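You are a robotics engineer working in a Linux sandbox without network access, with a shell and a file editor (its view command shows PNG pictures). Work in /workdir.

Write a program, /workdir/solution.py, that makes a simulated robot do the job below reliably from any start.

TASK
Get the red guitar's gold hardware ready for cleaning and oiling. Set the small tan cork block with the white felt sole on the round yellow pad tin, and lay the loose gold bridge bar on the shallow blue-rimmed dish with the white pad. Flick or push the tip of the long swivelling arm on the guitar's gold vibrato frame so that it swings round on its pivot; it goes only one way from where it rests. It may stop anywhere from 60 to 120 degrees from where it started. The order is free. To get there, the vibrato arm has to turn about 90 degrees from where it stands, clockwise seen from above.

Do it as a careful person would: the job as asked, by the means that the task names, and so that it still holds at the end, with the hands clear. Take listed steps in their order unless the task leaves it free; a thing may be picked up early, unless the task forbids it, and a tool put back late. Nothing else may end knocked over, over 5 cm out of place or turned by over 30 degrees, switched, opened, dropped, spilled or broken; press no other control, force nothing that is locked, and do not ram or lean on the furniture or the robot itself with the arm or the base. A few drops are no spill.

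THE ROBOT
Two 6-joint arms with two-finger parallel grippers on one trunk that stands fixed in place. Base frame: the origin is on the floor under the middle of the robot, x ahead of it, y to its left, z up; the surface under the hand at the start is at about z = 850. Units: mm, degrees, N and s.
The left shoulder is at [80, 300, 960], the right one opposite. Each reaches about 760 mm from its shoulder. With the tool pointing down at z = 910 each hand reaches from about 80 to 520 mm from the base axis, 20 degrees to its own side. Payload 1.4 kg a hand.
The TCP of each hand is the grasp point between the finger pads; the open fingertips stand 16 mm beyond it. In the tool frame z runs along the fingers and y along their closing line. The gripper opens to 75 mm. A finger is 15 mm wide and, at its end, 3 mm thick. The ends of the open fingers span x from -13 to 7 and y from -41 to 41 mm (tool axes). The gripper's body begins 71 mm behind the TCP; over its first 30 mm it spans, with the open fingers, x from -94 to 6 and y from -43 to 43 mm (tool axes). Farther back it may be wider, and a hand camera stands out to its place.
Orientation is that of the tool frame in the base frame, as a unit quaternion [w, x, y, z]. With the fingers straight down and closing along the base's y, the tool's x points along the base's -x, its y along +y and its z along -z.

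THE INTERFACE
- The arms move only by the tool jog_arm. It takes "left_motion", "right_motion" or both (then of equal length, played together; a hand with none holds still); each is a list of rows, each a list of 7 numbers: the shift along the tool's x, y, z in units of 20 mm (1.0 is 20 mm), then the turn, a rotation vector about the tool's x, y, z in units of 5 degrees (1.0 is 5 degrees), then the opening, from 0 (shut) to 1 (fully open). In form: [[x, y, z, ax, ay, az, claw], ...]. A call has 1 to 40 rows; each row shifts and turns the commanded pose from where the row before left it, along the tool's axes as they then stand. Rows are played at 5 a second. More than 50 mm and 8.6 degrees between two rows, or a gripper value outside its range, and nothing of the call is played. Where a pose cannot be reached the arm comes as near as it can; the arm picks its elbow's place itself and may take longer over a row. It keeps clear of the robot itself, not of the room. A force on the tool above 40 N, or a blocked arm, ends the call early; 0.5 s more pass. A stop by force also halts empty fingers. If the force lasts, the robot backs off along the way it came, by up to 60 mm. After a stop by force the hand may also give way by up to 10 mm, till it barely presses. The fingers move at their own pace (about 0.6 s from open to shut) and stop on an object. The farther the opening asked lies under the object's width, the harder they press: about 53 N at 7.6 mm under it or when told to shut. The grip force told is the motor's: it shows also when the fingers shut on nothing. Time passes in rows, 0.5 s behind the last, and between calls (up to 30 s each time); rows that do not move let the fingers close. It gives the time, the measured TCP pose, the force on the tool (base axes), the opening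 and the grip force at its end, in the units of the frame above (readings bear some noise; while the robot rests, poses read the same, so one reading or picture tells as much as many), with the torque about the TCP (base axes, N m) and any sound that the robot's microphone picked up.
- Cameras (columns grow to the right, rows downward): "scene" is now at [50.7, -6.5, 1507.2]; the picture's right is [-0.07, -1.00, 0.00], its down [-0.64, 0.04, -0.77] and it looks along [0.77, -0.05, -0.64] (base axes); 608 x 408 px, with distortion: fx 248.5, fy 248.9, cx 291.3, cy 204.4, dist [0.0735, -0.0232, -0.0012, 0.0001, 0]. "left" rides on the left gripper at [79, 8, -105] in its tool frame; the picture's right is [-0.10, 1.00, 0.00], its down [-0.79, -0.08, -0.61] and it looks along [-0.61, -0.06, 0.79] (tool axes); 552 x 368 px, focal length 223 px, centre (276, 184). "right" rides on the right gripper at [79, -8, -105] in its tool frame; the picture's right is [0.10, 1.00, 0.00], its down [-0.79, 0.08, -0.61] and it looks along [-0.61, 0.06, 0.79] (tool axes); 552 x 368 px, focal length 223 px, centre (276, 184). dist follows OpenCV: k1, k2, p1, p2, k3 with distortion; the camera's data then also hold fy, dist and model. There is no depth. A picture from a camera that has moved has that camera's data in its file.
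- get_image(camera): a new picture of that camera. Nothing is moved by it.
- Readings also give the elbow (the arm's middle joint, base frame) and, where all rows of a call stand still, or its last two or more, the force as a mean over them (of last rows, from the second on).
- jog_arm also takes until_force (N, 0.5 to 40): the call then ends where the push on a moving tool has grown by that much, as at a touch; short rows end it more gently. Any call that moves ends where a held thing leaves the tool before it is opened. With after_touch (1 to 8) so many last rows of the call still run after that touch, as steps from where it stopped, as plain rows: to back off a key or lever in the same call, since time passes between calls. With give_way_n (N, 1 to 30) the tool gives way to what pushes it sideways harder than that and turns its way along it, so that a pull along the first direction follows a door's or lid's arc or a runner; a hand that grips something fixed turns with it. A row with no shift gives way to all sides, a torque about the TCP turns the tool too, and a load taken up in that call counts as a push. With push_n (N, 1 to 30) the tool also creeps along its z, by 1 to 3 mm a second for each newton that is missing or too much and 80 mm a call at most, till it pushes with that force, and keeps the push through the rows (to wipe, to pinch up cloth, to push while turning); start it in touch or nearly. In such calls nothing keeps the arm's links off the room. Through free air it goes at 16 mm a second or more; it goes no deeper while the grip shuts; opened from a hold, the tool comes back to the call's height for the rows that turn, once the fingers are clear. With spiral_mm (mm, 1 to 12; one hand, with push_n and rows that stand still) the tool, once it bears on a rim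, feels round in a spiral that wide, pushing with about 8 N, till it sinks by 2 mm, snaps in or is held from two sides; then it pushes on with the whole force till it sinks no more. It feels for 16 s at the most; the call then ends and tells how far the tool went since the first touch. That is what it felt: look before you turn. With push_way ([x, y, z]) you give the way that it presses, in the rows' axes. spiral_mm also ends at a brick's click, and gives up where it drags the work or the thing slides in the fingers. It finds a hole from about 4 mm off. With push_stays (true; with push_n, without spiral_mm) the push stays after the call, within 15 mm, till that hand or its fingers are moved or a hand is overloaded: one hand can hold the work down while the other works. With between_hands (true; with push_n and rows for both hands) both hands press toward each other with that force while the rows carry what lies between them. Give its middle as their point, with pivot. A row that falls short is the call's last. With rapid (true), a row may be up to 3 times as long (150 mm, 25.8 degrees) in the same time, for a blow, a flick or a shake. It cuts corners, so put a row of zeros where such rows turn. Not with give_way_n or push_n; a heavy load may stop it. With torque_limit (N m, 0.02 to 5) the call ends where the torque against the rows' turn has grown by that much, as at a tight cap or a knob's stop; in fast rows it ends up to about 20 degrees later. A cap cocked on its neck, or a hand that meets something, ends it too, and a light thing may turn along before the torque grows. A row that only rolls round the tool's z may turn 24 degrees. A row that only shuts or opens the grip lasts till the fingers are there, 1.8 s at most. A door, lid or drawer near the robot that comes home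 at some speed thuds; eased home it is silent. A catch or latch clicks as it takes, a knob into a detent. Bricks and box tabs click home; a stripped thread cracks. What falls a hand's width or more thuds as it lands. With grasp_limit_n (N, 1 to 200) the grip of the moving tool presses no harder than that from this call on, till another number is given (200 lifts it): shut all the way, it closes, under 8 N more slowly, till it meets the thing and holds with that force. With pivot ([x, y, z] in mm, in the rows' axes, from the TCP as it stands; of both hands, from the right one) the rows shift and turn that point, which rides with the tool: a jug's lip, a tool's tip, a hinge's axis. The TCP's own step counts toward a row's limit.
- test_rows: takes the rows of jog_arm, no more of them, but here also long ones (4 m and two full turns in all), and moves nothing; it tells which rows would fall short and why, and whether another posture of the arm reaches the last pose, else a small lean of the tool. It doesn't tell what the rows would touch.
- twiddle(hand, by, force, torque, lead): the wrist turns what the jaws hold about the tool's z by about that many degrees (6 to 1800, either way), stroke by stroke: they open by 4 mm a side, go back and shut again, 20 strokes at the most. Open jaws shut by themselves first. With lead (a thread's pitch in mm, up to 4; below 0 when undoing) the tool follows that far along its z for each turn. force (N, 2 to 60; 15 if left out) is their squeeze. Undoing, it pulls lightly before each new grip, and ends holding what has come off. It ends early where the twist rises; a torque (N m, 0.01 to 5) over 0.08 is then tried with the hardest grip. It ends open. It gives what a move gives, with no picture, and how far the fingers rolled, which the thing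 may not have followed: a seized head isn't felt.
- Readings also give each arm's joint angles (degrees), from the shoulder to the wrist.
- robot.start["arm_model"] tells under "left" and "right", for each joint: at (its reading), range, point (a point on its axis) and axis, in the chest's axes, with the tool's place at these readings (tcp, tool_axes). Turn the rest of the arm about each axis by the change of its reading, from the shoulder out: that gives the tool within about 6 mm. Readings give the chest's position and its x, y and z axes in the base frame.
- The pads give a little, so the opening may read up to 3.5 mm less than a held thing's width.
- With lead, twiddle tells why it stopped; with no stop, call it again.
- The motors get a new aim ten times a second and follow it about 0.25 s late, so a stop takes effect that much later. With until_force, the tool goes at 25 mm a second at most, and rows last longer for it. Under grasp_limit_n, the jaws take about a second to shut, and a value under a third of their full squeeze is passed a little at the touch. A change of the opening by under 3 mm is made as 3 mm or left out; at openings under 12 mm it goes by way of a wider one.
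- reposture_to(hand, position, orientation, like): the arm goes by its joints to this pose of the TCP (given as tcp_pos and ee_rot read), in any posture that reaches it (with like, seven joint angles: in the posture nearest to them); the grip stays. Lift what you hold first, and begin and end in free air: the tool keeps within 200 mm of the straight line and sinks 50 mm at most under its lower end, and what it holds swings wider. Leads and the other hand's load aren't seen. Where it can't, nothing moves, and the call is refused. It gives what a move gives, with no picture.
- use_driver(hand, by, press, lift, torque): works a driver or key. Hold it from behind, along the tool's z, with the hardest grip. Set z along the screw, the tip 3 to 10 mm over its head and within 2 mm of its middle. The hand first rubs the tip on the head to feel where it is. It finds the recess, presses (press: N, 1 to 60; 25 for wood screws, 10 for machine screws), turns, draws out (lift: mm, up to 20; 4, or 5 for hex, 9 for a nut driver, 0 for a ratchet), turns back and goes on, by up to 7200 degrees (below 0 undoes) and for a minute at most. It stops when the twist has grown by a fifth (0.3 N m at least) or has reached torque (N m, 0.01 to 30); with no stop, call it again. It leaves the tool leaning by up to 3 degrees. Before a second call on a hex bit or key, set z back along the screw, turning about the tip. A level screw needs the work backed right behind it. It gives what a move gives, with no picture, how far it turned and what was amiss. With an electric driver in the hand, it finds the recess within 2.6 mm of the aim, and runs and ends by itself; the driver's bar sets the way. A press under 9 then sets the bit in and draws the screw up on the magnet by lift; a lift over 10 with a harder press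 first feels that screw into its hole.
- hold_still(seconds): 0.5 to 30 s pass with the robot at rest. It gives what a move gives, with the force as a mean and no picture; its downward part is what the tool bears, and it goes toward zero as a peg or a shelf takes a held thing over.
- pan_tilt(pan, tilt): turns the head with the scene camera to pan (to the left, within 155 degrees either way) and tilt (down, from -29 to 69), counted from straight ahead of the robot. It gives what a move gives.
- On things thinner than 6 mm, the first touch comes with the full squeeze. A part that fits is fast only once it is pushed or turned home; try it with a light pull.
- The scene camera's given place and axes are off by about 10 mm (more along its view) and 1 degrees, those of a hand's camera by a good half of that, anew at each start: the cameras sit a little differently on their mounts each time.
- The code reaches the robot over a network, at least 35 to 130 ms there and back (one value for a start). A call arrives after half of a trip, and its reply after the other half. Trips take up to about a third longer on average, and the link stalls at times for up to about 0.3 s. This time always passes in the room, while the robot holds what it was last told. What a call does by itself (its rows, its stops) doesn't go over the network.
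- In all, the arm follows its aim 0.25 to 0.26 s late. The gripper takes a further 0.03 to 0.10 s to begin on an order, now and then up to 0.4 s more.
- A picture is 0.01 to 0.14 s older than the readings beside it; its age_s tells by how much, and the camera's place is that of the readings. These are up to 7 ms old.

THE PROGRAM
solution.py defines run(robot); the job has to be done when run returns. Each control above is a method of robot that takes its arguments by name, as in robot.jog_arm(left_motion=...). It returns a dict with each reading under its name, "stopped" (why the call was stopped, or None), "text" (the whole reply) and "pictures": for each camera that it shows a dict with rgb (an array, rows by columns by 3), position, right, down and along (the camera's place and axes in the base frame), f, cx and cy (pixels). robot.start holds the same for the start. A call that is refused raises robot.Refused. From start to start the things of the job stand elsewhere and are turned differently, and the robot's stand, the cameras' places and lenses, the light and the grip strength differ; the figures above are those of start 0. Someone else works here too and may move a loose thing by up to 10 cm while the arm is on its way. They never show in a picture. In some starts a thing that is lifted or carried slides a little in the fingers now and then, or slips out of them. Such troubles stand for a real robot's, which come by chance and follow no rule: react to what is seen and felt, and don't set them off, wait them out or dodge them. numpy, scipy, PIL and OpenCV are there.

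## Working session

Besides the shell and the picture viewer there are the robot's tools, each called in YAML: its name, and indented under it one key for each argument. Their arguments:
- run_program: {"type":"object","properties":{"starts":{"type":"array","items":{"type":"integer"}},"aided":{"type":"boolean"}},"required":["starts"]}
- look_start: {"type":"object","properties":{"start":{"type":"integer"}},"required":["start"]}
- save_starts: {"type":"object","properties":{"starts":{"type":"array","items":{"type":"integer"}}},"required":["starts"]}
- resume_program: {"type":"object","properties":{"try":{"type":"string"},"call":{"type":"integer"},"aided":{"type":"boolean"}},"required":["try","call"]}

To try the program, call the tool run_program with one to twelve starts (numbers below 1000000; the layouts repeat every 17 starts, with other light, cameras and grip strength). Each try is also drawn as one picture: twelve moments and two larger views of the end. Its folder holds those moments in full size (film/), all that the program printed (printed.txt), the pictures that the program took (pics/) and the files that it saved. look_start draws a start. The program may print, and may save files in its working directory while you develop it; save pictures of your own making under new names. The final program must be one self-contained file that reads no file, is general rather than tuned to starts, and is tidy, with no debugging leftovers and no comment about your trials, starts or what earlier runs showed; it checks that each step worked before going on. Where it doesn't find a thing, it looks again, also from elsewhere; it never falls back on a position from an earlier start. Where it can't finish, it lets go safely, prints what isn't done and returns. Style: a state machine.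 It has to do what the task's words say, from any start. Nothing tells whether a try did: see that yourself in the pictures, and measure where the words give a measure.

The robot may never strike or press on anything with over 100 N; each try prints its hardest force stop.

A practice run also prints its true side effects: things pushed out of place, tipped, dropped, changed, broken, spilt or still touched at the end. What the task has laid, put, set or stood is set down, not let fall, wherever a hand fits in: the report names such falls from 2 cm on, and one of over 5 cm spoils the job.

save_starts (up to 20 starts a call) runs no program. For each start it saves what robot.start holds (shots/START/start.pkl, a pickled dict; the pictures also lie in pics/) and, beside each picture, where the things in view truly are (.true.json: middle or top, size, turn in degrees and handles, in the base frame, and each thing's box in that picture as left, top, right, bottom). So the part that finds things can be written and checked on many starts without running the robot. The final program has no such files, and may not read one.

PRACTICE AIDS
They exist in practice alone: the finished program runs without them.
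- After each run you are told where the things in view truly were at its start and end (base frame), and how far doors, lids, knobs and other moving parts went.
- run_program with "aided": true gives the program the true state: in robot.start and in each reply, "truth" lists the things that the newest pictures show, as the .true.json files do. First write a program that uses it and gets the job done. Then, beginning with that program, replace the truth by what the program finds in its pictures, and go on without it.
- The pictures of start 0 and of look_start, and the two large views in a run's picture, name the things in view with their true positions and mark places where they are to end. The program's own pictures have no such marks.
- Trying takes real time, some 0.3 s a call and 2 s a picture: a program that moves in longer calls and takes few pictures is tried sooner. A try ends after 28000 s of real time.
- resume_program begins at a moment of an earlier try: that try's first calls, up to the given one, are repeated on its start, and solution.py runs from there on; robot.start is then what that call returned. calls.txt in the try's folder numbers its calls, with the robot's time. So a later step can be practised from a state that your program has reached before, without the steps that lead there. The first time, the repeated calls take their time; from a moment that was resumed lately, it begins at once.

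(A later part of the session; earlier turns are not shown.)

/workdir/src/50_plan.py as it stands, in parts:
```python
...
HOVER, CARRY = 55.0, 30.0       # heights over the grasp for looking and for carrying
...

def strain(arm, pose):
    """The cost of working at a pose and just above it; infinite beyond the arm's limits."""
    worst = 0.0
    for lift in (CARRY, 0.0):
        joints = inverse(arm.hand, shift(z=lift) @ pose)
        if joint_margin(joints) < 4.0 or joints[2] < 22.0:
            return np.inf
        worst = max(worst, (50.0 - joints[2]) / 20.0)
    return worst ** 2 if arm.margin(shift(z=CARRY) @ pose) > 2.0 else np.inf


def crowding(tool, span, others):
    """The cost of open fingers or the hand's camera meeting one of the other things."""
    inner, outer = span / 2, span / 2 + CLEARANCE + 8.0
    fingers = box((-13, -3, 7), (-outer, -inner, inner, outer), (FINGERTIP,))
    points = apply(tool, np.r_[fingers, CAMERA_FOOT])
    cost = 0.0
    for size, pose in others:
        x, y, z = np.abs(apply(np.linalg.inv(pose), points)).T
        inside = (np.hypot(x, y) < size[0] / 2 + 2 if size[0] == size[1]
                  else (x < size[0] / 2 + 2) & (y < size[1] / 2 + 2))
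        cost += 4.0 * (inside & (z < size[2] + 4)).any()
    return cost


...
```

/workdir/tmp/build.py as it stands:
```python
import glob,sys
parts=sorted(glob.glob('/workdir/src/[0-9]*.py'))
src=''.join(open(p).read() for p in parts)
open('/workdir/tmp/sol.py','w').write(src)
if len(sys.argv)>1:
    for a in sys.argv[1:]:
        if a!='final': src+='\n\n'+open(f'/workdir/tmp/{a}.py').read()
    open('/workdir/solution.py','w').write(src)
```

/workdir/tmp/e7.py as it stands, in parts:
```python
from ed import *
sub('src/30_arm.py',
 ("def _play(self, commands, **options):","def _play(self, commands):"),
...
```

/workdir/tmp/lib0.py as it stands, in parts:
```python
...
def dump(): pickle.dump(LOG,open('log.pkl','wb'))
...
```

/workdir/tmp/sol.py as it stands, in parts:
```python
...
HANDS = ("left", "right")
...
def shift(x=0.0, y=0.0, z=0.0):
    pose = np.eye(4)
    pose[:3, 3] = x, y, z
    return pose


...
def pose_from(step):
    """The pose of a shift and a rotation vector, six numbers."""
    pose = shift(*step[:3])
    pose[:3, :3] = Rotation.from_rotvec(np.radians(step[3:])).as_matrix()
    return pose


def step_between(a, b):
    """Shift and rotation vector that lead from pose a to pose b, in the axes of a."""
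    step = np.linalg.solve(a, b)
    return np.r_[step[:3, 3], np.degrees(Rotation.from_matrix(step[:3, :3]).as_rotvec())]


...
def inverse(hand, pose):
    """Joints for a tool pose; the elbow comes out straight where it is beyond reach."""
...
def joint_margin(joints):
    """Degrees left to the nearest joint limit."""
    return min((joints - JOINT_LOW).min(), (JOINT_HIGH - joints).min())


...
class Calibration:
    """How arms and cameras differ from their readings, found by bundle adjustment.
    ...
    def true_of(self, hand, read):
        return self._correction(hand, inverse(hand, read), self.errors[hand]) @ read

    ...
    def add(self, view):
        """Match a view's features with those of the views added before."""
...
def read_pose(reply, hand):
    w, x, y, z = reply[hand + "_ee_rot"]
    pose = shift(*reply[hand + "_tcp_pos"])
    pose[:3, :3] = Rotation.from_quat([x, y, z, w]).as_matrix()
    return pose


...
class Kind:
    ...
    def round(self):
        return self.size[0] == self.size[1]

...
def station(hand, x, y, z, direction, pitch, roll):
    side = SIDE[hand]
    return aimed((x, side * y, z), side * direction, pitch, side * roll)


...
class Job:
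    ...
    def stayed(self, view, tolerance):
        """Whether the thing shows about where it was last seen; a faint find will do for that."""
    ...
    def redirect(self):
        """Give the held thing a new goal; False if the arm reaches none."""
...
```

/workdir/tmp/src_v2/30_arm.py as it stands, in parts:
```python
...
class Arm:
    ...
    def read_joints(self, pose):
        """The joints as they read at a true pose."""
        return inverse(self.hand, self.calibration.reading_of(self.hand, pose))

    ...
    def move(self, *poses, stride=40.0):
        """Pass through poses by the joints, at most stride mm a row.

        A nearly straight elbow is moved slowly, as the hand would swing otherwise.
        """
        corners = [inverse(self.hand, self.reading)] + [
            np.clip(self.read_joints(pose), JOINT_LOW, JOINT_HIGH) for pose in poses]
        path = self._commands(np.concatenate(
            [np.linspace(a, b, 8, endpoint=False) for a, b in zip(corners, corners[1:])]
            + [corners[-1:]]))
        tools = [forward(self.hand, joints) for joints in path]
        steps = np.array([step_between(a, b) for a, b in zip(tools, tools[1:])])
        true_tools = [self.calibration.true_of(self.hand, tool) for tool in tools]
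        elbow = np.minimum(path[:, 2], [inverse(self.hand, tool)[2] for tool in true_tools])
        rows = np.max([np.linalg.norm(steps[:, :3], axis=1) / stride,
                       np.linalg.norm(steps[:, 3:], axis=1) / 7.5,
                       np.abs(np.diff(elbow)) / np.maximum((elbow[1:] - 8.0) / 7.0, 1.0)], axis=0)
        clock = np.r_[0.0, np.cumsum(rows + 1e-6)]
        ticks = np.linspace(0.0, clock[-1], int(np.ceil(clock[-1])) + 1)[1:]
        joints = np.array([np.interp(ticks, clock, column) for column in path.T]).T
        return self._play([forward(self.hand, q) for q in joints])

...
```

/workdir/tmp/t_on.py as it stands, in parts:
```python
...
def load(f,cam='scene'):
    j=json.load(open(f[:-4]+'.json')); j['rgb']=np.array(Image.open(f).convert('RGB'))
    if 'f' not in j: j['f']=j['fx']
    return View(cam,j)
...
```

```bash
cd /workdir/tmp; cat > t_x.py <<'EOF'
import pickle,sys
from sol import *
np.set_printoptions(precision=1,suppress=True,linewidth=170)
L=pickle.load(open('../runs/026_start95776/log.pkl','rb'))
for i,v in enumerate(L['views']):
    if i>=24: print(i,v['state'],v['n'],[(x['name'],x['centre']) for x in v['truth'] if x['name'] in('oil pad tin','felt polishing block')])
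name,k,o=L['calls'][127]
rows=np.array(k['left_motion']); print(len(rows),o['text'][:200])
name,k0,o0=L['calls'][126]
print([ (c[0],len(c[1].get('left_motion',[]))) for c in L['calls'][122:132]])
for c in L['calls'][124:129]: print(c[2].get('left_tcp_pos'),c[2].get('left_joint angles'))
EOF
python3 t_x.py; sed -n 120,132p ../runs/026_start95776/calls.txt
```

```text
24 SURVEY 116 [('felt polishing block', [540.0, 106.0, 864.0]), ('oil pad tin', [458.0, -89.0, 856.0])]
25 REACH 118 [('felt polishing block', [540.0, 106.0, 864.0]), ('oil pad tin', [458.0, -89.0, 856.0])]
26 GRASP 122 [('felt polishing block', [540.0, 106.0, 864.0]), ('oil pad tin', [458.0, -89.0, 856.0])]
27 PLACE 129 [('felt polishing block', [455.0, -90.0, 899.0]), ('oil pad tin', [457.0, -105.0, 856.0])]
28 PLACE 133 [('felt polishing block', [454.0, -106.0, 899.0]), ('oil pad tin', [457.0, -105.0, 856.0])]
29 SURVEY 141 [('felt polishing block', [453.0, -105.0, 875.0]), ('oil pad tin', [458.0, -105.0, 856.0])]
18 time_s: 176.7
left_tcp_pos: [460.4, -78.9, 903.4]
left_ee_rot: [0.246, 0.5, 0.817, -0.146]
left_force: [-1.0, 1.5, 0.0]
left_ft_torque: [0.04, 0.07, -0.1]
left_gripper_width: 35.0
left_grip_force: 53.
[('jog_arm', 6), ('jog_arm', 2), ('jog_arm', 3), ('jog_arm', 8), ('jog_arm', 2), ('jog_arm', 18), ('get_image', 0), ('jog_arm', 2), ('jog_arm', 2), ('jog_arm', 3)]
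[546.7, 110.2, 873.7] [15.0, 59.8, 0.0, 40.4, 71.9, 56.4, -72.0]
[544.4, 110.7, 893.6] [15.0, 63.1, 0.0, 29.3, 80.9, 56.4, -72.0]
[548.3, 109.5, 909.1] [15.1, 63.5, 0.0, 24.9, 83.0, 56.5, -71.8]
[460.4, -78.9, 903.4] [41.5, 45.7, 0.0, 61.4, 41.3, 78.9, -18.2]
None None
120 163.6 s jog_arm
121 165.0 s jog_arm
122 165.1 s get_image
123 167.1 s jog_arm
124 168.1 s jog_arm
125 169.3 s jog_arm
126 171.5 s jog_arm
127 172.5 s jog_arm
128 176.7 s jog_arm
129 176.8 s get_image
130 177.8 s jog_arm
131 178.8 s jog_arm
132 180.1 s jog_arm
```

```bash
cd /workdir/tmp; cat > mk_replay.py <<'EOF'
import pickle,sys
L=pickle.load(open('../runs/026_start95776/log.pkl','rb'))
rows=L['calls'][127][1]['left_motion']
cuts=eval(sys.argv[1])
open('../solution.py','w').write(f'''
ROWS={rows!r}
def run(robot):
    def show(tag,o):
        t=robot.get_image(camera="scene").get("truth") or []
        print(tag,o.get("left_tcp_pos"),o.get("left_joint angles"),o.get("left_force"),[(x["name"][:4],x["centre"]) for x in t if x["name"] in ("oil pad tin","felt polishing block")])
    show("start",robot.start)
    a=0
    for b in {cuts!r}:
        show(b,robot.jog_arm(left_motion=ROWS[a:b])); a=b
    show("still",robot.hold_still(seconds=3))
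''')
EOF
python3 mk_replay.py "[2,4,6,8,10,12,14,16,18]"
```

```text
(no output)
```

resume_program:
  try: "026_start95776"
  call: 127
  aided: true

```text
start 95776: the program ran to its end; ended at 186 s after 21 calls; force stops 0; side effects: felt block is still touched; picture: runs/027_start95776/film.png
truly, at the start (base frame, mm): felt polishing block middle [540.0, 106.0, 864.0], turned 92.0 degrees; oil pad tin middle [458.0, -89.0, 856.0], turned -154.0 degrees; gold guitar bridge middle [432.0, 303.0, 857.0], turned -131.0 degrees; alcohol pad dish middle [445.0, 413.0, 856.0], turned 144.0 degrees; vibrato arm middle [813.0, 179.0, 942.0], turned to 0.0 degrees (shut 0.0, open 130.0); guitar pick middle [448.0, -250.0, 851.0], turned -90.0 degrees; gold control knob middle [400.0, 130.0, 857.0], turned -90.0 degrees; gold control knob middle [598.0, 372.0, 857.0], turned -90.0 degrees; soldering block middle [620.0, -285.0, 859.0], turned -90.0 degrees; guitar pick middle [596.0, -121.0, 851.0], turned 40.0 degrees; brass wool tip cleaner middle [650.0, -470.0, 863.0], turned -90.0 degrees; guitar pick middle [692.0, -179.0, 853.0], turned 110.0 degrees; soldering iron middle [719.0, -370.0, 898.0], turned 180.0 degrees; tone link middle [747.0, 348.0, 905.0]; iron stand middle [745.0, -370.0, 878.0], turned -90.0 degrees; copper earth claw middle [595.0, -605.0, 854.0], turned -65.0 degrees
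truly, at the end (base frame, mm): felt polishing block middle [457.0, -91.0, 896.0], turned 120.0 degrees; oil pad tin middle [458.0, -89.0, 856.0], turned -154.0 degrees; gold guitar bridge middle [443.0, 413.0, 868.0], turned -119.0 degrees; alcohol pad dish middle [445.0, 413.0, 856.0], turned 144.0 degrees; vibrato arm middle [824.0, 245.0, 942.0], turned to 84.7 degrees (shut 0.0, open 130.0); guitar pick middle [596.0, -121.0, 851.0], turned 40.0 degrees; guitar pick middle [448.0, -250.0, 851.0], turned -90.0 degrees; gold control knob middle [400.0, 130.0, 857.0], turned -90.0 degrees; guitar pick middle [692.0, -179.0, 853.0], turned 110.0 degrees; soldering block middle [620.0, -285.0, 859.0], turned -90.0 degrees; guitar pick middle [750.0, -197.0, 853.0], turned -15.0 degrees; brass wool tip cleaner middle [650.0, -470.0, 863.0], turned -90.0 degrees; copper earth claw middle [595.0, -605.0, 854.0], turned -65.0 degrees; copper earth claw middle [655.0, -600.0, 854.0], turned 70.0 degrees; soldering iron middle [719.0, -370.0, 898.0], turned 180.0 degrees; copper earth claw middle [625.0, -660.0, 854.0], turned -140.0 degrees
truly, parts that move: vibrato arm turns from 0 (shut) to 130 (open) degrees: 0 at the start, 0 to 84.7 on the way, 84.7 at the end; vibrato rocker turns from -2 (shut) to 12 (open) degrees: -0 at the start, -0.2 to 0.5 on the way, 0.2 at the end
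start [548.4, 109.5, 909.0] [15.1, 63.5, 0.0, 24.9, 83.0, 56.5, -71.8] [8.4, -2.8, 1.0] [('felt', [539.0, 108.0, 898.0]), ('oil ', [458.0, -89.0, 856.0])]
2 [548.1, 101.8, 913.7] [16.0, 60.2, 0.0, 30.4, 78.6, 56.9, -69.7] [-6.1, 2.1, -1.8] [('felt', [536.0, 102.0, 898.0]), ('oil ', [458.0, -89.0, 856.0])]
4 [546.6, 96.2, 914.2] [16.7, 58.1, 0.0, 34.5, 75.4, 57.2, -68.0] [5.7, -1.3, 1.1] [('felt', [541.0, 94.0, 904.0]), ('oil ', [458.0, -89.0, 856.0])]
6 [541.0, 90.8, 907.4] [17.5, 56.2, 0.0, 39.5, 72.1, 57.8, -66.0] [5.1, -0.9, -1.6] [('felt', [536.0, 88.0, 898.0]), ('oil ', [458.0, -89.0, 856.0])]
8 [535.1, 82.3, 903.3] [18.7, 54.1, 0.0, 44.4, 68.3, 58.3, -63.4] [0.8, 0.3, -0.9] [('felt', [531.0, 79.0, 895.0]), ('oil ', [458.0, -89.0, 856.0])]
10 [524.7, 59.7, 903.2] [21.7, 50.3, 0.0, 51.7, 61.1, 60.1, -56.5] [7.5, -1.7, -0.2] [('felt', [522.0, 55.0, 896.0]), ('oil ', [458.0, -89.0, 856.0])]
12 [506.5, 24.2, 903.3] [26.8, 46.3, 0.0, 59.2, 52.6, 63.8, -45.7] [9.4, -3.3, 0.5] [('felt', [503.0, 17.0, 897.0]), ('oil ', [458.0, -89.0, 856.0])]
14 [488.8, -10.5, 902.0] [31.9, 44.2, 0.0, 63.7, 46.1, 68.6, -35.6] [11.5, -6.6, 1.1] [('felt', [484.0, -19.0, 896.0]), ('oil ', [458.0, -89.0, 856.0])]
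16 [471.6, -45.7, 904.1] [37.0, 44.0, 0.0, 63.9, 42.9, 73.7, -26.0] [-6.1, 4.1, -3.1] [('felt', [467.0, -56.0, 899.0]), ('oil ', [458.0, -89.0, 856.0])]
18 [462.3, -80.8, 901.6] [41.5, 46.8, 0.0, 59.8, 42.0, 78.9, -17.9] [0.8, -1.6, 0.9] [('felt', [457.0, -91.0, 897.0]), ('oil ', [458.0, -89.0, 856.0])]
still [462.4, -80.5, 901.2] [41.5, 46.8, 0.0, 59.8, 42.0, 78.9, -17.9] [-0.7, 0.3, 0.6] [('felt', [457.0, -91.0, 896.0]), ('oil ', [458.0, -89.0, 856.0])]
```

```bash
cd /workdir/tmp; python3 mk_replay.py "[13]"
```

```text
(no output)
```

resume_program:
  try: "026_start95776"
  call: 127
  aided: true

```text
start 95776: the program ran to its end; ended at 180 s after 5 calls; force stops 0; side effects: felt block is still touched; picture: runs/028_start95776/film.png
truly, at the start (base frame, mm): felt polishing block middle [540.0, 106.0, 864.0], turned 92.0 degrees; oil pad tin middle [458.0, -89.0, 856.0], turned -154.0 degrees; gold guitar bridge middle [432.0, 303.0, 857.0], turned -131.0 degrees; alcohol pad dish middle [445.0, 413.0, 856.0], turned 144.0 degrees; vibrato arm middle [813.0, 179.0, 942.0], turned to 0.0 degrees (shut 0.0, open 130.0); guitar pick middle [448.0, -250.0, 851.0], turned -90.0 degrees; gold control knob middle [400.0, 130.0, 857.0], turned -90.0 degrees; gold control knob middle [598.0, 372.0, 857.0], turned -90.0 degrees; soldering block middle [620.0, -285.0, 859.0], turned -90.0 degrees; guitar pick middle [596.0, -121.0, 851.0], turned 40.0 degrees; brass wool tip cleaner middle [650.0, -470.0, 863.0], turned -90.0 degrees; guitar pick middle [692.0, -179.0, 853.0], turned 110.0 degrees; soldering iron middle [719.0, -370.0, 898.0], turned 180.0 degrees; tone link middle [747.0, 348.0, 905.0]; iron stand middle [745.0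, -370.0, 878.0], turned -90.0 degrees; copper earth claw middle [595.0, -605.0, 854.0], turned -65.0 degrees
truly, at the end (base frame, mm): felt polishing block middle [489.0, 2.0, 889.0], turned 107.0 degrees; oil pad tin middle [458.0, -89.0, 856.0], turned -154.0 degrees; vibrato arm middle [824.0, 245.0, 942.0], turned to 84.7 degrees (shut 0.0, open 130.0); gold control knob middle [400.0, 130.0, 857.0], turned -90.0 degrees; guitar pick middle [596.0, -121.0, 851.0], turned 40.0 degrees; guitar pick middle [448.0, -250.0, 851.0], turned -90.0 degrees; guitar pick middle [692.0, -179.0, 853.0], turned 110.0 degrees; soldering block middle [620.0, -285.0, 859.0], turned -90.0 degrees; guitar pick middle [750.0, -197.0, 853.0], turned -15.0 degrees; brass wool tip cleaner middle [650.0, -470.0, 863.0], turned -90.0 degrees; copper earth claw middle [595.0, -605.0, 854.0], turned -65.0 degrees; masking tape middle [853.0, 41.0, 861.0], turned -90.0 degrees; copper earth claw middle [655.0, -600.0, 854.0], turned 70.0 degrees; vibrato rocker middle [836.0, 198.0, 925.0], turned to 0.2 degrees (shut -2.0, open 12.0); copper earth claw middle [625.0, -660.0, 854.0], turned -140.0 degrees; earth braid middle [791.0, 272.0, 918.0]
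truly, parts that move: vibrato arm turns from 0 (shut) to 130 (open) degrees: 0 at the start, 0 to 84.7 on the way, 84.7 at the end; vibrato rocker turns from -2 (shut) to 12 (open) degrees: 0.2 at the start, 0.2 to 0.2 on the way, 0.2 at the end
start [548.4, 109.5, 909.0] [15.1, 63.5, 0.0, 24.9, 83.0, 56.5, -71.8] [8.4, -2.8, 1.0] [('felt', [539.0, 108.0, 898.0]), ('oil ', [458.0, -89.0, 856.0])]
13 [494.0, 9.4, 896.1] [29.3, 44.9, 0.0, 63.3, 48.6, 66.2, -40.7] [1.9, -0.2, -1.0] [('felt', [478.0, 9.0, 873.0]), ('oil ', [458.0, -89.0, 856.0])]
still [493.3, 9.1, 895.3] [29.4, 44.8, 0.0, 63.5, 48.5, 66.1, -40.7] [-2.2, 0.9, -2.8] [('felt', [489.0, 2.0, 889.0]), ('oil ', [458.0, -89.0, 856.0])]
```

```bash
cd /workdir/tmp; python3 mk_replay.py "[18]"
```

```text
(no output)
```

resume_program:
  try: "026_start95776"
  call: 127
  aided: true

```text
start 95776: the program ran to its end; ended at 181 s after 5 calls; force stops 0; side effects: felt block is still touched; picture: runs/029_start95776/film.png
truly, at the start (base frame, mm): felt polishing block middle [540.0, 106.0, 864.0], turned 92.0 degrees; oil pad tin middle [458.0, -89.0, 856.0], turned -154.0 degrees; gold guitar bridge middle [432.0, 303.0, 857.0], turned -131.0 degrees; alcohol pad dish middle [445.0, 413.0, 856.0], turned 144.0 degrees; vibrato arm middle [813.0, 179.0, 942.0], turned to 0.0 degrees (shut 0.0, open 130.0); guitar pick middle [448.0, -250.0, 851.0], turned -90.0 degrees; gold control knob middle [400.0, 130.0, 857.0], turned -90.0 degrees; gold control knob middle [598.0, 372.0, 857.0], turned -90.0 degrees; soldering block middle [620.0, -285.0, 859.0], turned -90.0 degrees; guitar pick middle [596.0, -121.0, 851.0], turned 40.0 degrees; brass wool tip cleaner middle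 [650.0, -470.0, 863.0], turned -90.0 degrees; guitar pick middle [692.0, -179.0, 853.0], turned 110.0 degrees; soldering iron middle [719.0, -370.0, 898.0], turned 180.0 degrees; tone link middle [747.0, 348.0, 905.0]; iron stand middle [745.0, -370.0, 878.0], turned -90.0 degrees; copper earth claw middle [595.0, -605.0, 854.0], turned -65.0 degrees
truly, at the end (base frame, mm): felt polishing block middle [455.0, -90.0, 897.0], turned 120.0 degrees; oil pad tin middle [457.0, -99.0, 856.0], turned -151.0 degrees; gold guitar bridge middle [443.0, 413.0, 868.0], turned -119.0 degrees; alcohol pad dish middle [445.0, 413.0, 856.0], turned 144.0 degrees; vibrato arm middle [824.0, 245.0, 942.0], turned to 84.7 degrees (shut 0.0, open 130.0); guitar pick middle [596.0, -121.0, 851.0], turned 40.0 degrees; guitar pick middle [448.0, -250.0, 851.0], turned -90.0 degrees; gold control knob middle [400.0, 130.0, 857.0], turned -90.0 degrees; guitar pick middle [692.0, -179.0, 853.0], turned 110.0 degrees; soldering block middle [620.0, -285.0, 859.0], turned -90.0 degrees; guitar pick middle [750.0, -197.0, 853.0], turned -15.0 degrees; brass wool tip cleaner middle [650.0, -470.0, 863.0], turned -90.0 degrees; copper earth claw middle [595.0, -605.0, 854.0], turned -65.0 degrees; copper earth claw middle [655.0, -600.0, 854.0], turned 70.0 degrees; copper earth claw middle [625.0, -660.0, 854.0], turned -140.0 degrees; soldering iron middle [719.0, -370.0, 898.0], turned 180.0 degrees
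truly, parts that move: vibrato arm turns from 0 (shut) to 130 (open) degrees: 0 at the start, 0 to 84.7 on the way, 84.7 at the end
start [548.4, 109.5, 909.0] [15.1, 63.5, 0.0, 24.9, 83.0, 56.5, -71.8] [8.4, -2.8, 1.0] [('felt', [539.0, 108.0, 898.0]), ('oil ', [458.0, -89.0, 856.0])]
18 [459.9, -78.8, 902.7] [41.5, 46.0, 0.0, 61.0, 41.7, 78.9, -17.9] [-8.5, 8.1, -1.1] [('felt', [455.0, -90.0, 897.0]), ('oil ', [457.0, -99.0, 856.0])]
still [460.3, -79.6, 901.7] [41.5, 46.2, 0.0, 60.7, 41.7, 78.8, -17.9] [-4.4, 4.3, -0.8] [('felt', [455.0, -90.0, 897.0]), ('oil ', [457.0, -99.0, 856.0])]
```

```bash
cd /workdir/tmp; cat > mk_replay2.py <<'EOF'
import pickle,sys
from sol import *
L=pickle.load(open('../runs/026_start95776/log.pkl','rb'))
rows=L['calls'][127][1]['left_motion']
P=[np.eye(4)]
for r in rows: P.append(P[-1]@pose_from(np.array(r[:6])*[20,20,20,5,5,5]))
back=[(step_between(P[a],P[b])/[20,20,20,5,5,5]).tolist()+[0.0] for a,b in ((12,11),(11,9),(9,5),(5,0))]
open('../solution.py','w').write(f'''
import pickle
ROWS={rows!r}
BACK={back!r}
def run(robot):
    out=[]
    def show(tag,o):
        g=robot.get_image(camera="left"); t=g.get("truth") or []
        p=g["pictures"]["left"]
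        out.append((tag,{{k:v for k,v in o.items() if k!="pictures"}},{{k:v for k,v in g.items() if k!="pictures"}},p))
        print(tag,g.get("time_s"),[round(v) for v in p["position"]],[x["centre"] for x in t if x["name"]=="felt polishing block"])
    for a in range(0,12,2): o=robot.jog_arm(left_motion=ROWS[a:a+2])
    show("far",robot.hold_still(seconds=3))
    o=robot.jog_arm(left_motion=BACK); print(o["time_s"],o["left_joint angles"])
    for i in range(34): show(i,o)
    o=robot.hold_still(seconds=3); print(o["time_s"],o["left_joint angles"]); show("still",o)
    pickle.dump(out,open("out.pkl","wb"))
''')
EOF
python3 mk_replay2.py
```

```text
(no output)
```

resume_program:
  try: "026_start95776"
  call: 127
  aided: true

```text
start 95776: the program ran to its end; ended at 190 s after 45 calls; force stops 0; side effects: felt block is still touched; picture: runs/030_start95776/film.png
truly, at the start (base frame, mm): felt polishing block middle [540.0, 106.0, 864.0], turned 92.0 degrees; oil pad tin middle [458.0, -89.0, 856.0], turned -154.0 degrees; gold guitar bridge middle [432.0, 303.0, 857.0], turned -131.0 degrees; alcohol pad dish middle [445.0, 413.0, 856.0], turned 144.0 degrees; vibrato arm middle [813.0, 179.0, 942.0], turned to 0.0 degrees (shut 0.0, open 130.0); guitar pick middle [448.0, -250.0, 851.0], turned -90.0 degrees; gold control knob middle [400.0, 130.0, 857.0], turned -90.0 degrees; gold control knob middle [598.0, 372.0, 857.0], turned -90.0 degrees; soldering block middle [620.0, -285.0, 859.0], turned -90.0 degrees; guitar pick middle [596.0, -121.0, 851.0], turned 40.0 degrees; brass wool tip cleaner middle [650.0, -470.0, 863.0], turned -90.0 degrees; guitar pick middle [692.0, -179.0, 853.0], turned 110.0 degrees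; soldering iron middle [719.0, -370.0, 898.0], turned 180.0 degrees; tone link middle [747.0, 348.0, 905.0]; iron stand middle [745.0, -370.0, 878.0], turned -90.0 degrees; copper earth claw middle [595.0, -605.0, 854.0], turned -65.0 degrees
truly, at the end (base frame, mm): felt polishing block middle [538.0, 109.0, 889.0], turned 93.0 degrees; oil pad tin middle [458.0, -89.0, 856.0], turned -154.0 degrees; gold control knob middle [400.0, 130.0, 857.0], turned -90.0 degrees; guitar pick middle [596.0, -121.0, 851.0], turned 40.0 degrees; guitar pick middle [448.0, -250.0, 851.0], turned -90.0 degrees; masking tape middle [853.0, 41.0, 861.0], turned -90.0 degrees; guitar pick middle [692.0, -179.0, 853.0], turned 110.0 degrees; soldering block middle [620.0, -285.0, 859.0], turned -90.0 degrees; brass wool tip cleaner middle [650.0, -470.0, 863.0], turned -90.0 degrees; polishing cloth middle [795.0, 364.0, 900.0], its own corners [[749.0, 472.0, 852.0], [696.0, 229.0, 901.0], [881.0, 278.0, 901.0], [874.0, 471.0, 901.0]], 95% lying open; copper earth claw middle [595.0, -605.0, 854.0], turned -65.0 degrees; guitar pick middle [750.0, -197.0, 853.0], turned -15.0 degrees; old bridge pickup middle [870.0, 299.0, 919.0], turned 174.0 degrees; copper earth claw middle [655.0, -600.0, 854.0], turned 70.0 degrees; neck volume pot middle [830.0, 384.0, 914.0], turned -100.0 degrees; copper earth claw middle [625.0, -660.0, 854.0], turned -140.0 degrees
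truly, parts that move: vibrato arm turns from 0 (shut) to 130 (open) degrees: 0 at the start, 0 to 0 on the way, 0 at the end
far None [489, 148, 946] [[503.0, 17.0, 897.0]]
183.4 [15.1, 62.0, 0.0, 28.1, 81.9, 57.0, -71.4]
0 None [554, 237, 947] [[558.0, 103.0, 921.0]]
1 None [554, 237, 944] [[558.0, 103.0, 920.0]]
2 None [554, 237, 938] [[559.0, 103.0, 917.0]]
3 None [553, 237, 936] [[558.0, 103.0, 916.0]]
4 None [553, 237, 939] [[559.0, 103.0, 918.0]]
5 None [555, 237, 942] [[559.0, 103.0, 919.0]]
6 None [556, 236, 944] [[559.0, 103.0, 919.0]]
7 None [556, 236, 944] [[558.0, 103.0, 916.0]]
8 None [556, 236, 944] [[556.0, 104.0, 914.0]]
9 None [556, 236, 944] [[554.0, 104.0, 911.0]]
10 None [556, 236, 944] [[552.0, 105.0, 908.0]]
11 None [556, 236, 944] [[551.0, 105.0, 906.0]]
12 None [556, 236, 944] [[549.0, 106.0, 903.0]]
13 None [556, 236, 944] [[547.0, 106.0, 900.0]]
14 None [556, 236, 944] [[545.0, 107.0, 898.0]]
15 None [556, 236, 944] [[543.0, 107.0, 896.0]]
16 None [556, 236, 944] [[541.0, 108.0, 893.0]]
17 None [556, 236, 944] [[539.0, 108.0, 891.0]]
18 None [555, 237, 942] [[538.0, 109.0, 889.0]]
19 None [555, 237, 942] [[538.0, 109.0, 888.0]]
20 None [555, 237, 942] [[538.0, 109.0, 888.0]]
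21 None [555, 237, 942] [[538.0, 109.0, 888.0]]
22 None [555, 237, 942] [[538.0, 109.0, 888.0]]
23 None [555, 237, 942] [[538.0, 109.0, 888.0]]
24 None [555, 237, 942] [[538.0, 109.0, 888.0]]
25 None [555, 237, 942] [[538.0, 109.0, 888.0]]
26 None [555, 237, 942] [[538.0, 109.0, 888.0]]
27 None [555, 237, 942] [[538.0, 109.0, 888.0]]
28 None [555, 237, 942] [[538.0, 109.0, 888.0]]
29 None [555, 237, 942] [[538.0, 109.0, 888.0]]
30 None [555, 237, 942] [[538.0, 109.0, 888.0]]
31 None [555, 237, 942] [[538.0, 109.0, 888.0]]
32 None [555, 237, 942] [[538.0, 109.0, 888.0]]
33 None [555, 237, 942] [[538.0, 109.0, 888.0]]
190.0 [15.1, 62.8, 0.0, 28.2, 81.3, 57.0, -71.4]
still None [555, 237, 943] [[538.0, 109.0, 889.0]]
```

```bash
cd /workdir/tmp; cat > t_off.py <<'EOF'
import pickle,sys
from sol import *
np.set_printoptions(precision=1,suppress=True,linewidth=190)
def commands(L,hand):
    cmd=read_pose(L['start'],hand); out={}
    for i,(name,k,o) in enumerate(L['calls']):
        if name=='jog_arm' and hand+'_motion' in k:
            P=[cmd]
            for r in k[hand+'_motion']: P.append(P[-1]@pose_from(np.array(r[:6])*[20,20,20,5,5,5]))
            out[i]=P; cmd=P[-1]
            if o['stopped'] or 'out of reach' in o['text']: cmd=read_pose(o,hand)
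    return out
def calib(L):
    c=Calibration(L['start']); c.errors=L['errors']; return c
if __name__=='__main__':
    L=pickle.load(open('../runs/026_start95776/log.pkl','rb')); C=commands(L,'left'); c=calib(L)
    for i in (125,126,127):
        print('call',i+1)
        for P in C[i]:
            q=inverse('left',P); T=c.true_of('left',P); print('  ',q,inverse('left',T)-q,T[:3,3])
EOF
python3 t_off.py
```

```text
call 126
   [-15.  -29.7  26.1  85.8 -33.5  72.1] [-0.5 -6.3 11.7 -9.3  0.4 -3.2] [544.5 107.2 873.2]
   [-15.  -29.2  23.9  87.8 -33.5  72.1] [-0.5 -6.6 12.3 -9.6  0.4 -3.2] [543.5 107.5 877.9]
   [-15.  -28.8  22.   89.3 -33.5  72.1] [-0.5 -6.9 12.9 -9.9  0.4 -3.2] [543.8 107.4 882.9]
   [-15.  -28.4  20.4  90.6 -33.5  72.1] [ -0.5  -7.2  13.5 -10.1   0.4  -3.2] [543.8 107.4 887.3]
   [-15.  -28.1  18.9  91.8 -33.5  72.1] [ -0.5  -7.4  14.  -10.4   0.4  -3.2] [543.8 107.4 891.1]
   [-15.  -27.9  17.7  92.8 -33.5  72.1] [ -0.5  -7.7  14.5 -10.6   0.4  -3.2] [543.6 107.5 894.3]
   [-15.  -27.7  16.6  93.6 -33.5  72.1] [ -0.5  -7.9  14.9 -10.9   0.4  -3.2] [543.5 107.5 897.2]
   [-15.  -27.5  15.6  94.4 -33.5  72.1] [ -0.5  -8.1  15.3 -11.1   0.4  -3.2] [543.2 107.6 899.8]
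   [-15.  -27.3  14.6  95.2 -33.5  72.1] [ -0.5  -8.3  15.8 -11.3   0.4  -3.2] [543.  107.6 902.1]
call 127
   [-15.  -27.3  14.6  95.2 -33.5  72.1] [ -0.5  -8.3  15.8 -11.3   0.4  -3.2] [543.  107.6 902.1]
   [-15.  -27.9  14.6  94.9 -33.3  71.8] [ -0.5  -8.3  15.7 -11.2   0.4  -3.2] [544.5 107.4 908.4]
   [-15.  -28.6  14.5  94.7 -33.2  71.6] [ -0.5  -8.3  15.6 -11.1   0.4  -3.2] [546.3 106.8 914.6]
call 128
   [-15.  -28.6  14.5  94.7 -33.2  71.6] [ -0.5  -8.3  15.6 -11.1   0.4  -3.2] [546.3 106.8 914.6]
   [-15.9 -29.5  15.6  92.9 -32.9  70. ] [ -0.5  -8.   14.9 -10.8   0.4  -3.2] [546.7  98.9 918.7]
   [-16.2 -30.2  17.   91.9 -32.7  69.3] [ -0.5  -7.7  14.3 -10.5   0.4  -3.2] [545.9  96.8 918.5]
   [-16.5 -31.   18.5  90.7 -32.6  68.6] [ -0.5  -7.3  13.6 -10.1   0.5  -3.3] [544.9  94.4 918.1]
   [-16.8 -31.8  20.3  89.4 -32.4  67.8] [-0.5 -7.  12.9 -9.8  0.5 -3.3] [543.6  91.8 917.7]
   [-17.2 -32.8  22.4  87.9 -32.2  66.8] [-0.5 -6.6 12.1 -9.4  0.5 -3.3] [541.9  88.6 917.2]
   [-17.7 -34.   24.8  86.1 -32.   65.7] [-0.6 -6.2 11.3 -8.9  0.5 -3.3] [539.8  85.1 916.5]
   [-18.2 -35.3  27.5  84.  -31.7  64.4] [-0.6 -5.8 10.5 -8.5  0.5 -3.3] [537.   81.2 915.7]
   [-18.8 -36.9  30.7  81.6 -31.4  62.9] [-0.6 -5.4  9.7 -8.1  0.5 -3.3] [533.5  76.8 914.6]
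   [-19.8 -38.7  34.3  78.6 -30.8  60.6] [-0.6 -5.1  8.9 -7.7  0.5 -3.4] [528.8  69.4 913.6]
   [-21.8 -40.8  38.5  74.4 -29.4  56.1] [-0.7 -4.6  8.  -7.2  0.6 -3.4] [521.7  54.3 913.7]
   [-24.2 -43.   42.7  69.8 -27.7  50.9] [-0.8 -4.3  7.3 -6.8  0.6 -3.5] [512.8  36.9 913.7]
   [-26.8 -44.5  45.7  66.  -25.7  45.6] [-0.9 -4.   6.7 -6.5  0.7 -3.5] [503.9  18.3 913.8]
   [-29.3 -45.6  48.   62.7 -23.4  40.4] [-1.  -3.8  6.3 -6.3  0.8 -3.6] [494.9  -0.3 913.9]
   [-31.9 -46.3  49.5  59.9 -21.   35.3] [-1.  -3.6  5.9 -6.1  0.9 -3.6] [485.8 -18.8 914.1]
   [-34.5 -46.4  49.9  58.  -18.3  30.4] [-1.1 -3.4  5.7 -5.9  0.9 -3.6] [477.  -37.4 913.7]
   [-37.1 -46.2  49.9  56.3 -15.7  25.7] [-1.2 -3.3  5.5 -5.8  1.  -3.6] [468.5 -55.9 913.4]
   [-38.9 -43.9  47.6  55.8 -13.6  22.3] [-1.2 -3.3  5.6 -5.9  1.  -3.7] [465.9 -71.9 905.1]
   [-41.4 -43.1  46.6  55.1 -10.8  17.8] [-1.3 -3.2  5.5 -5.8  1.  -3.7] [456.7 -90.2 904.5]
```

```bash
cd /workdir
python3 - <<'EOF'
def edit(p,pairs):
    s=open(p).read()
    for old,new in pairs:
        assert s.count(old)==1,old
        s=s.replace(old,new)
    open(p,'w').write(s)
edit('src/30_arm.py',[('''                       np.abs(np.diff(elbow)) / np.maximum((elbow[1:] - 8.0) / 7.0, 1.0)], axis=0)
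''','''                       np.abs(np.diff(600.0 / np.maximum(elbow, 10.0)))], axis=0)
'''),('''        A nearly straight elbow is moved slowly, as the hand would swing otherwise.
''','''        The straighter the elbow, the slower it is moved: the hand would swing otherwise,
        and the readings would not show it.
''')])
s=open('src/50_plan.py').read()
a=s.index('def strain('); b=s.index('def crowding(')
s=s[:a]+'''def strain(arm, pose):
    """The cost of working at a pose and just above it; infinite beyond the arm's limits."""
    above = shift(z=CARRY) @ pose
    joints = np.array([inverse(arm.hand, pose), inverse(arm.hand, above)])
    if joint_margin(joints) < 4.0 or joints[:, 2].min() < 22.0:
        return np.inf
    read = arm.read_joints(above)
    elbow = min(*joints[:, 2], read[2], 50.0)
    return ((50.0 - elbow) / 20.0) ** 2 if joint_margin(read) > 2.0 else np.inf


'''+s[b:]
open('src/50_plan.py','w').write(s)
EOF
cd tmp; python3 build.py hook; python3 t_eq.py | cut -c1-170 | grep -c same; python3 t_eq.py | grep DIFF | cut -c1-220; cat > t_k.py <<'EOF'
import glob
from t_off import *
seen=set()
for f in sorted(glob.glob('../runs/*/log.pkl'))[::-1]:
    n=int(f.split('start')[1].split('/')[0])
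    if n in seen: continue
    L=pickle.load(open(f,'rb'))
    if 'errors' not in L or len(L['errors']['left'])!=19: continue
    seen.add(n); c=calib(L); o=[]
    for h in HANDS:
        P=station(h,520,200,900,-10,65,0); e=inverse(h,P)[2]; o.append(round(inverse(h,c.true_of(h,P))[2]**2-e**2))
    print(n,n%17,o,end=' | ')
EOF
python3 t_k.py
```

```text
17Traceback (most recent call last):
  File "/workdir/tmp/t_k.py", line 5, in <module>
    n=int(f.split('start')[1].split('/')[0])
          ~~~~~~~~~~~~~~~~^^^
IndexError: list index out of range
```

```bash
cd /workdir/tmp; sed -i "s#'../runs/\*/log.pkl'#'../runs/0[12]*_start*/log.pkl'#" t_k.py; python3 t_k.py
```

```text
99355 7 [-382, -662] | 95776 15 [713, -167] | 50318 15 [656, -145] | 1024 4 [997, -541] | 122 3 [-930, 123] | 119 0 [-229, -149] | 16 16 [-729, 178] | 14 14 [485, -287] | 116 14 [526, -270] | 105 3 [-854, 118] | 103 1 [-297, 242] | 102 0 [-241, -173] | 12 12 [148, 47] | 15 15 [744, -128] | 13 13 [-311, -274] | 9 9 [90, -193] | 7 7 [-371, -643] | 6 6 [-1041, -78] | 10 10 [161, -404] | 5 5 [740, 78] | 2 2 [-202, 10] | 11 11 [230, 466] | 1 1 [-226, 258] | 4 4 [927, -599] | 
```

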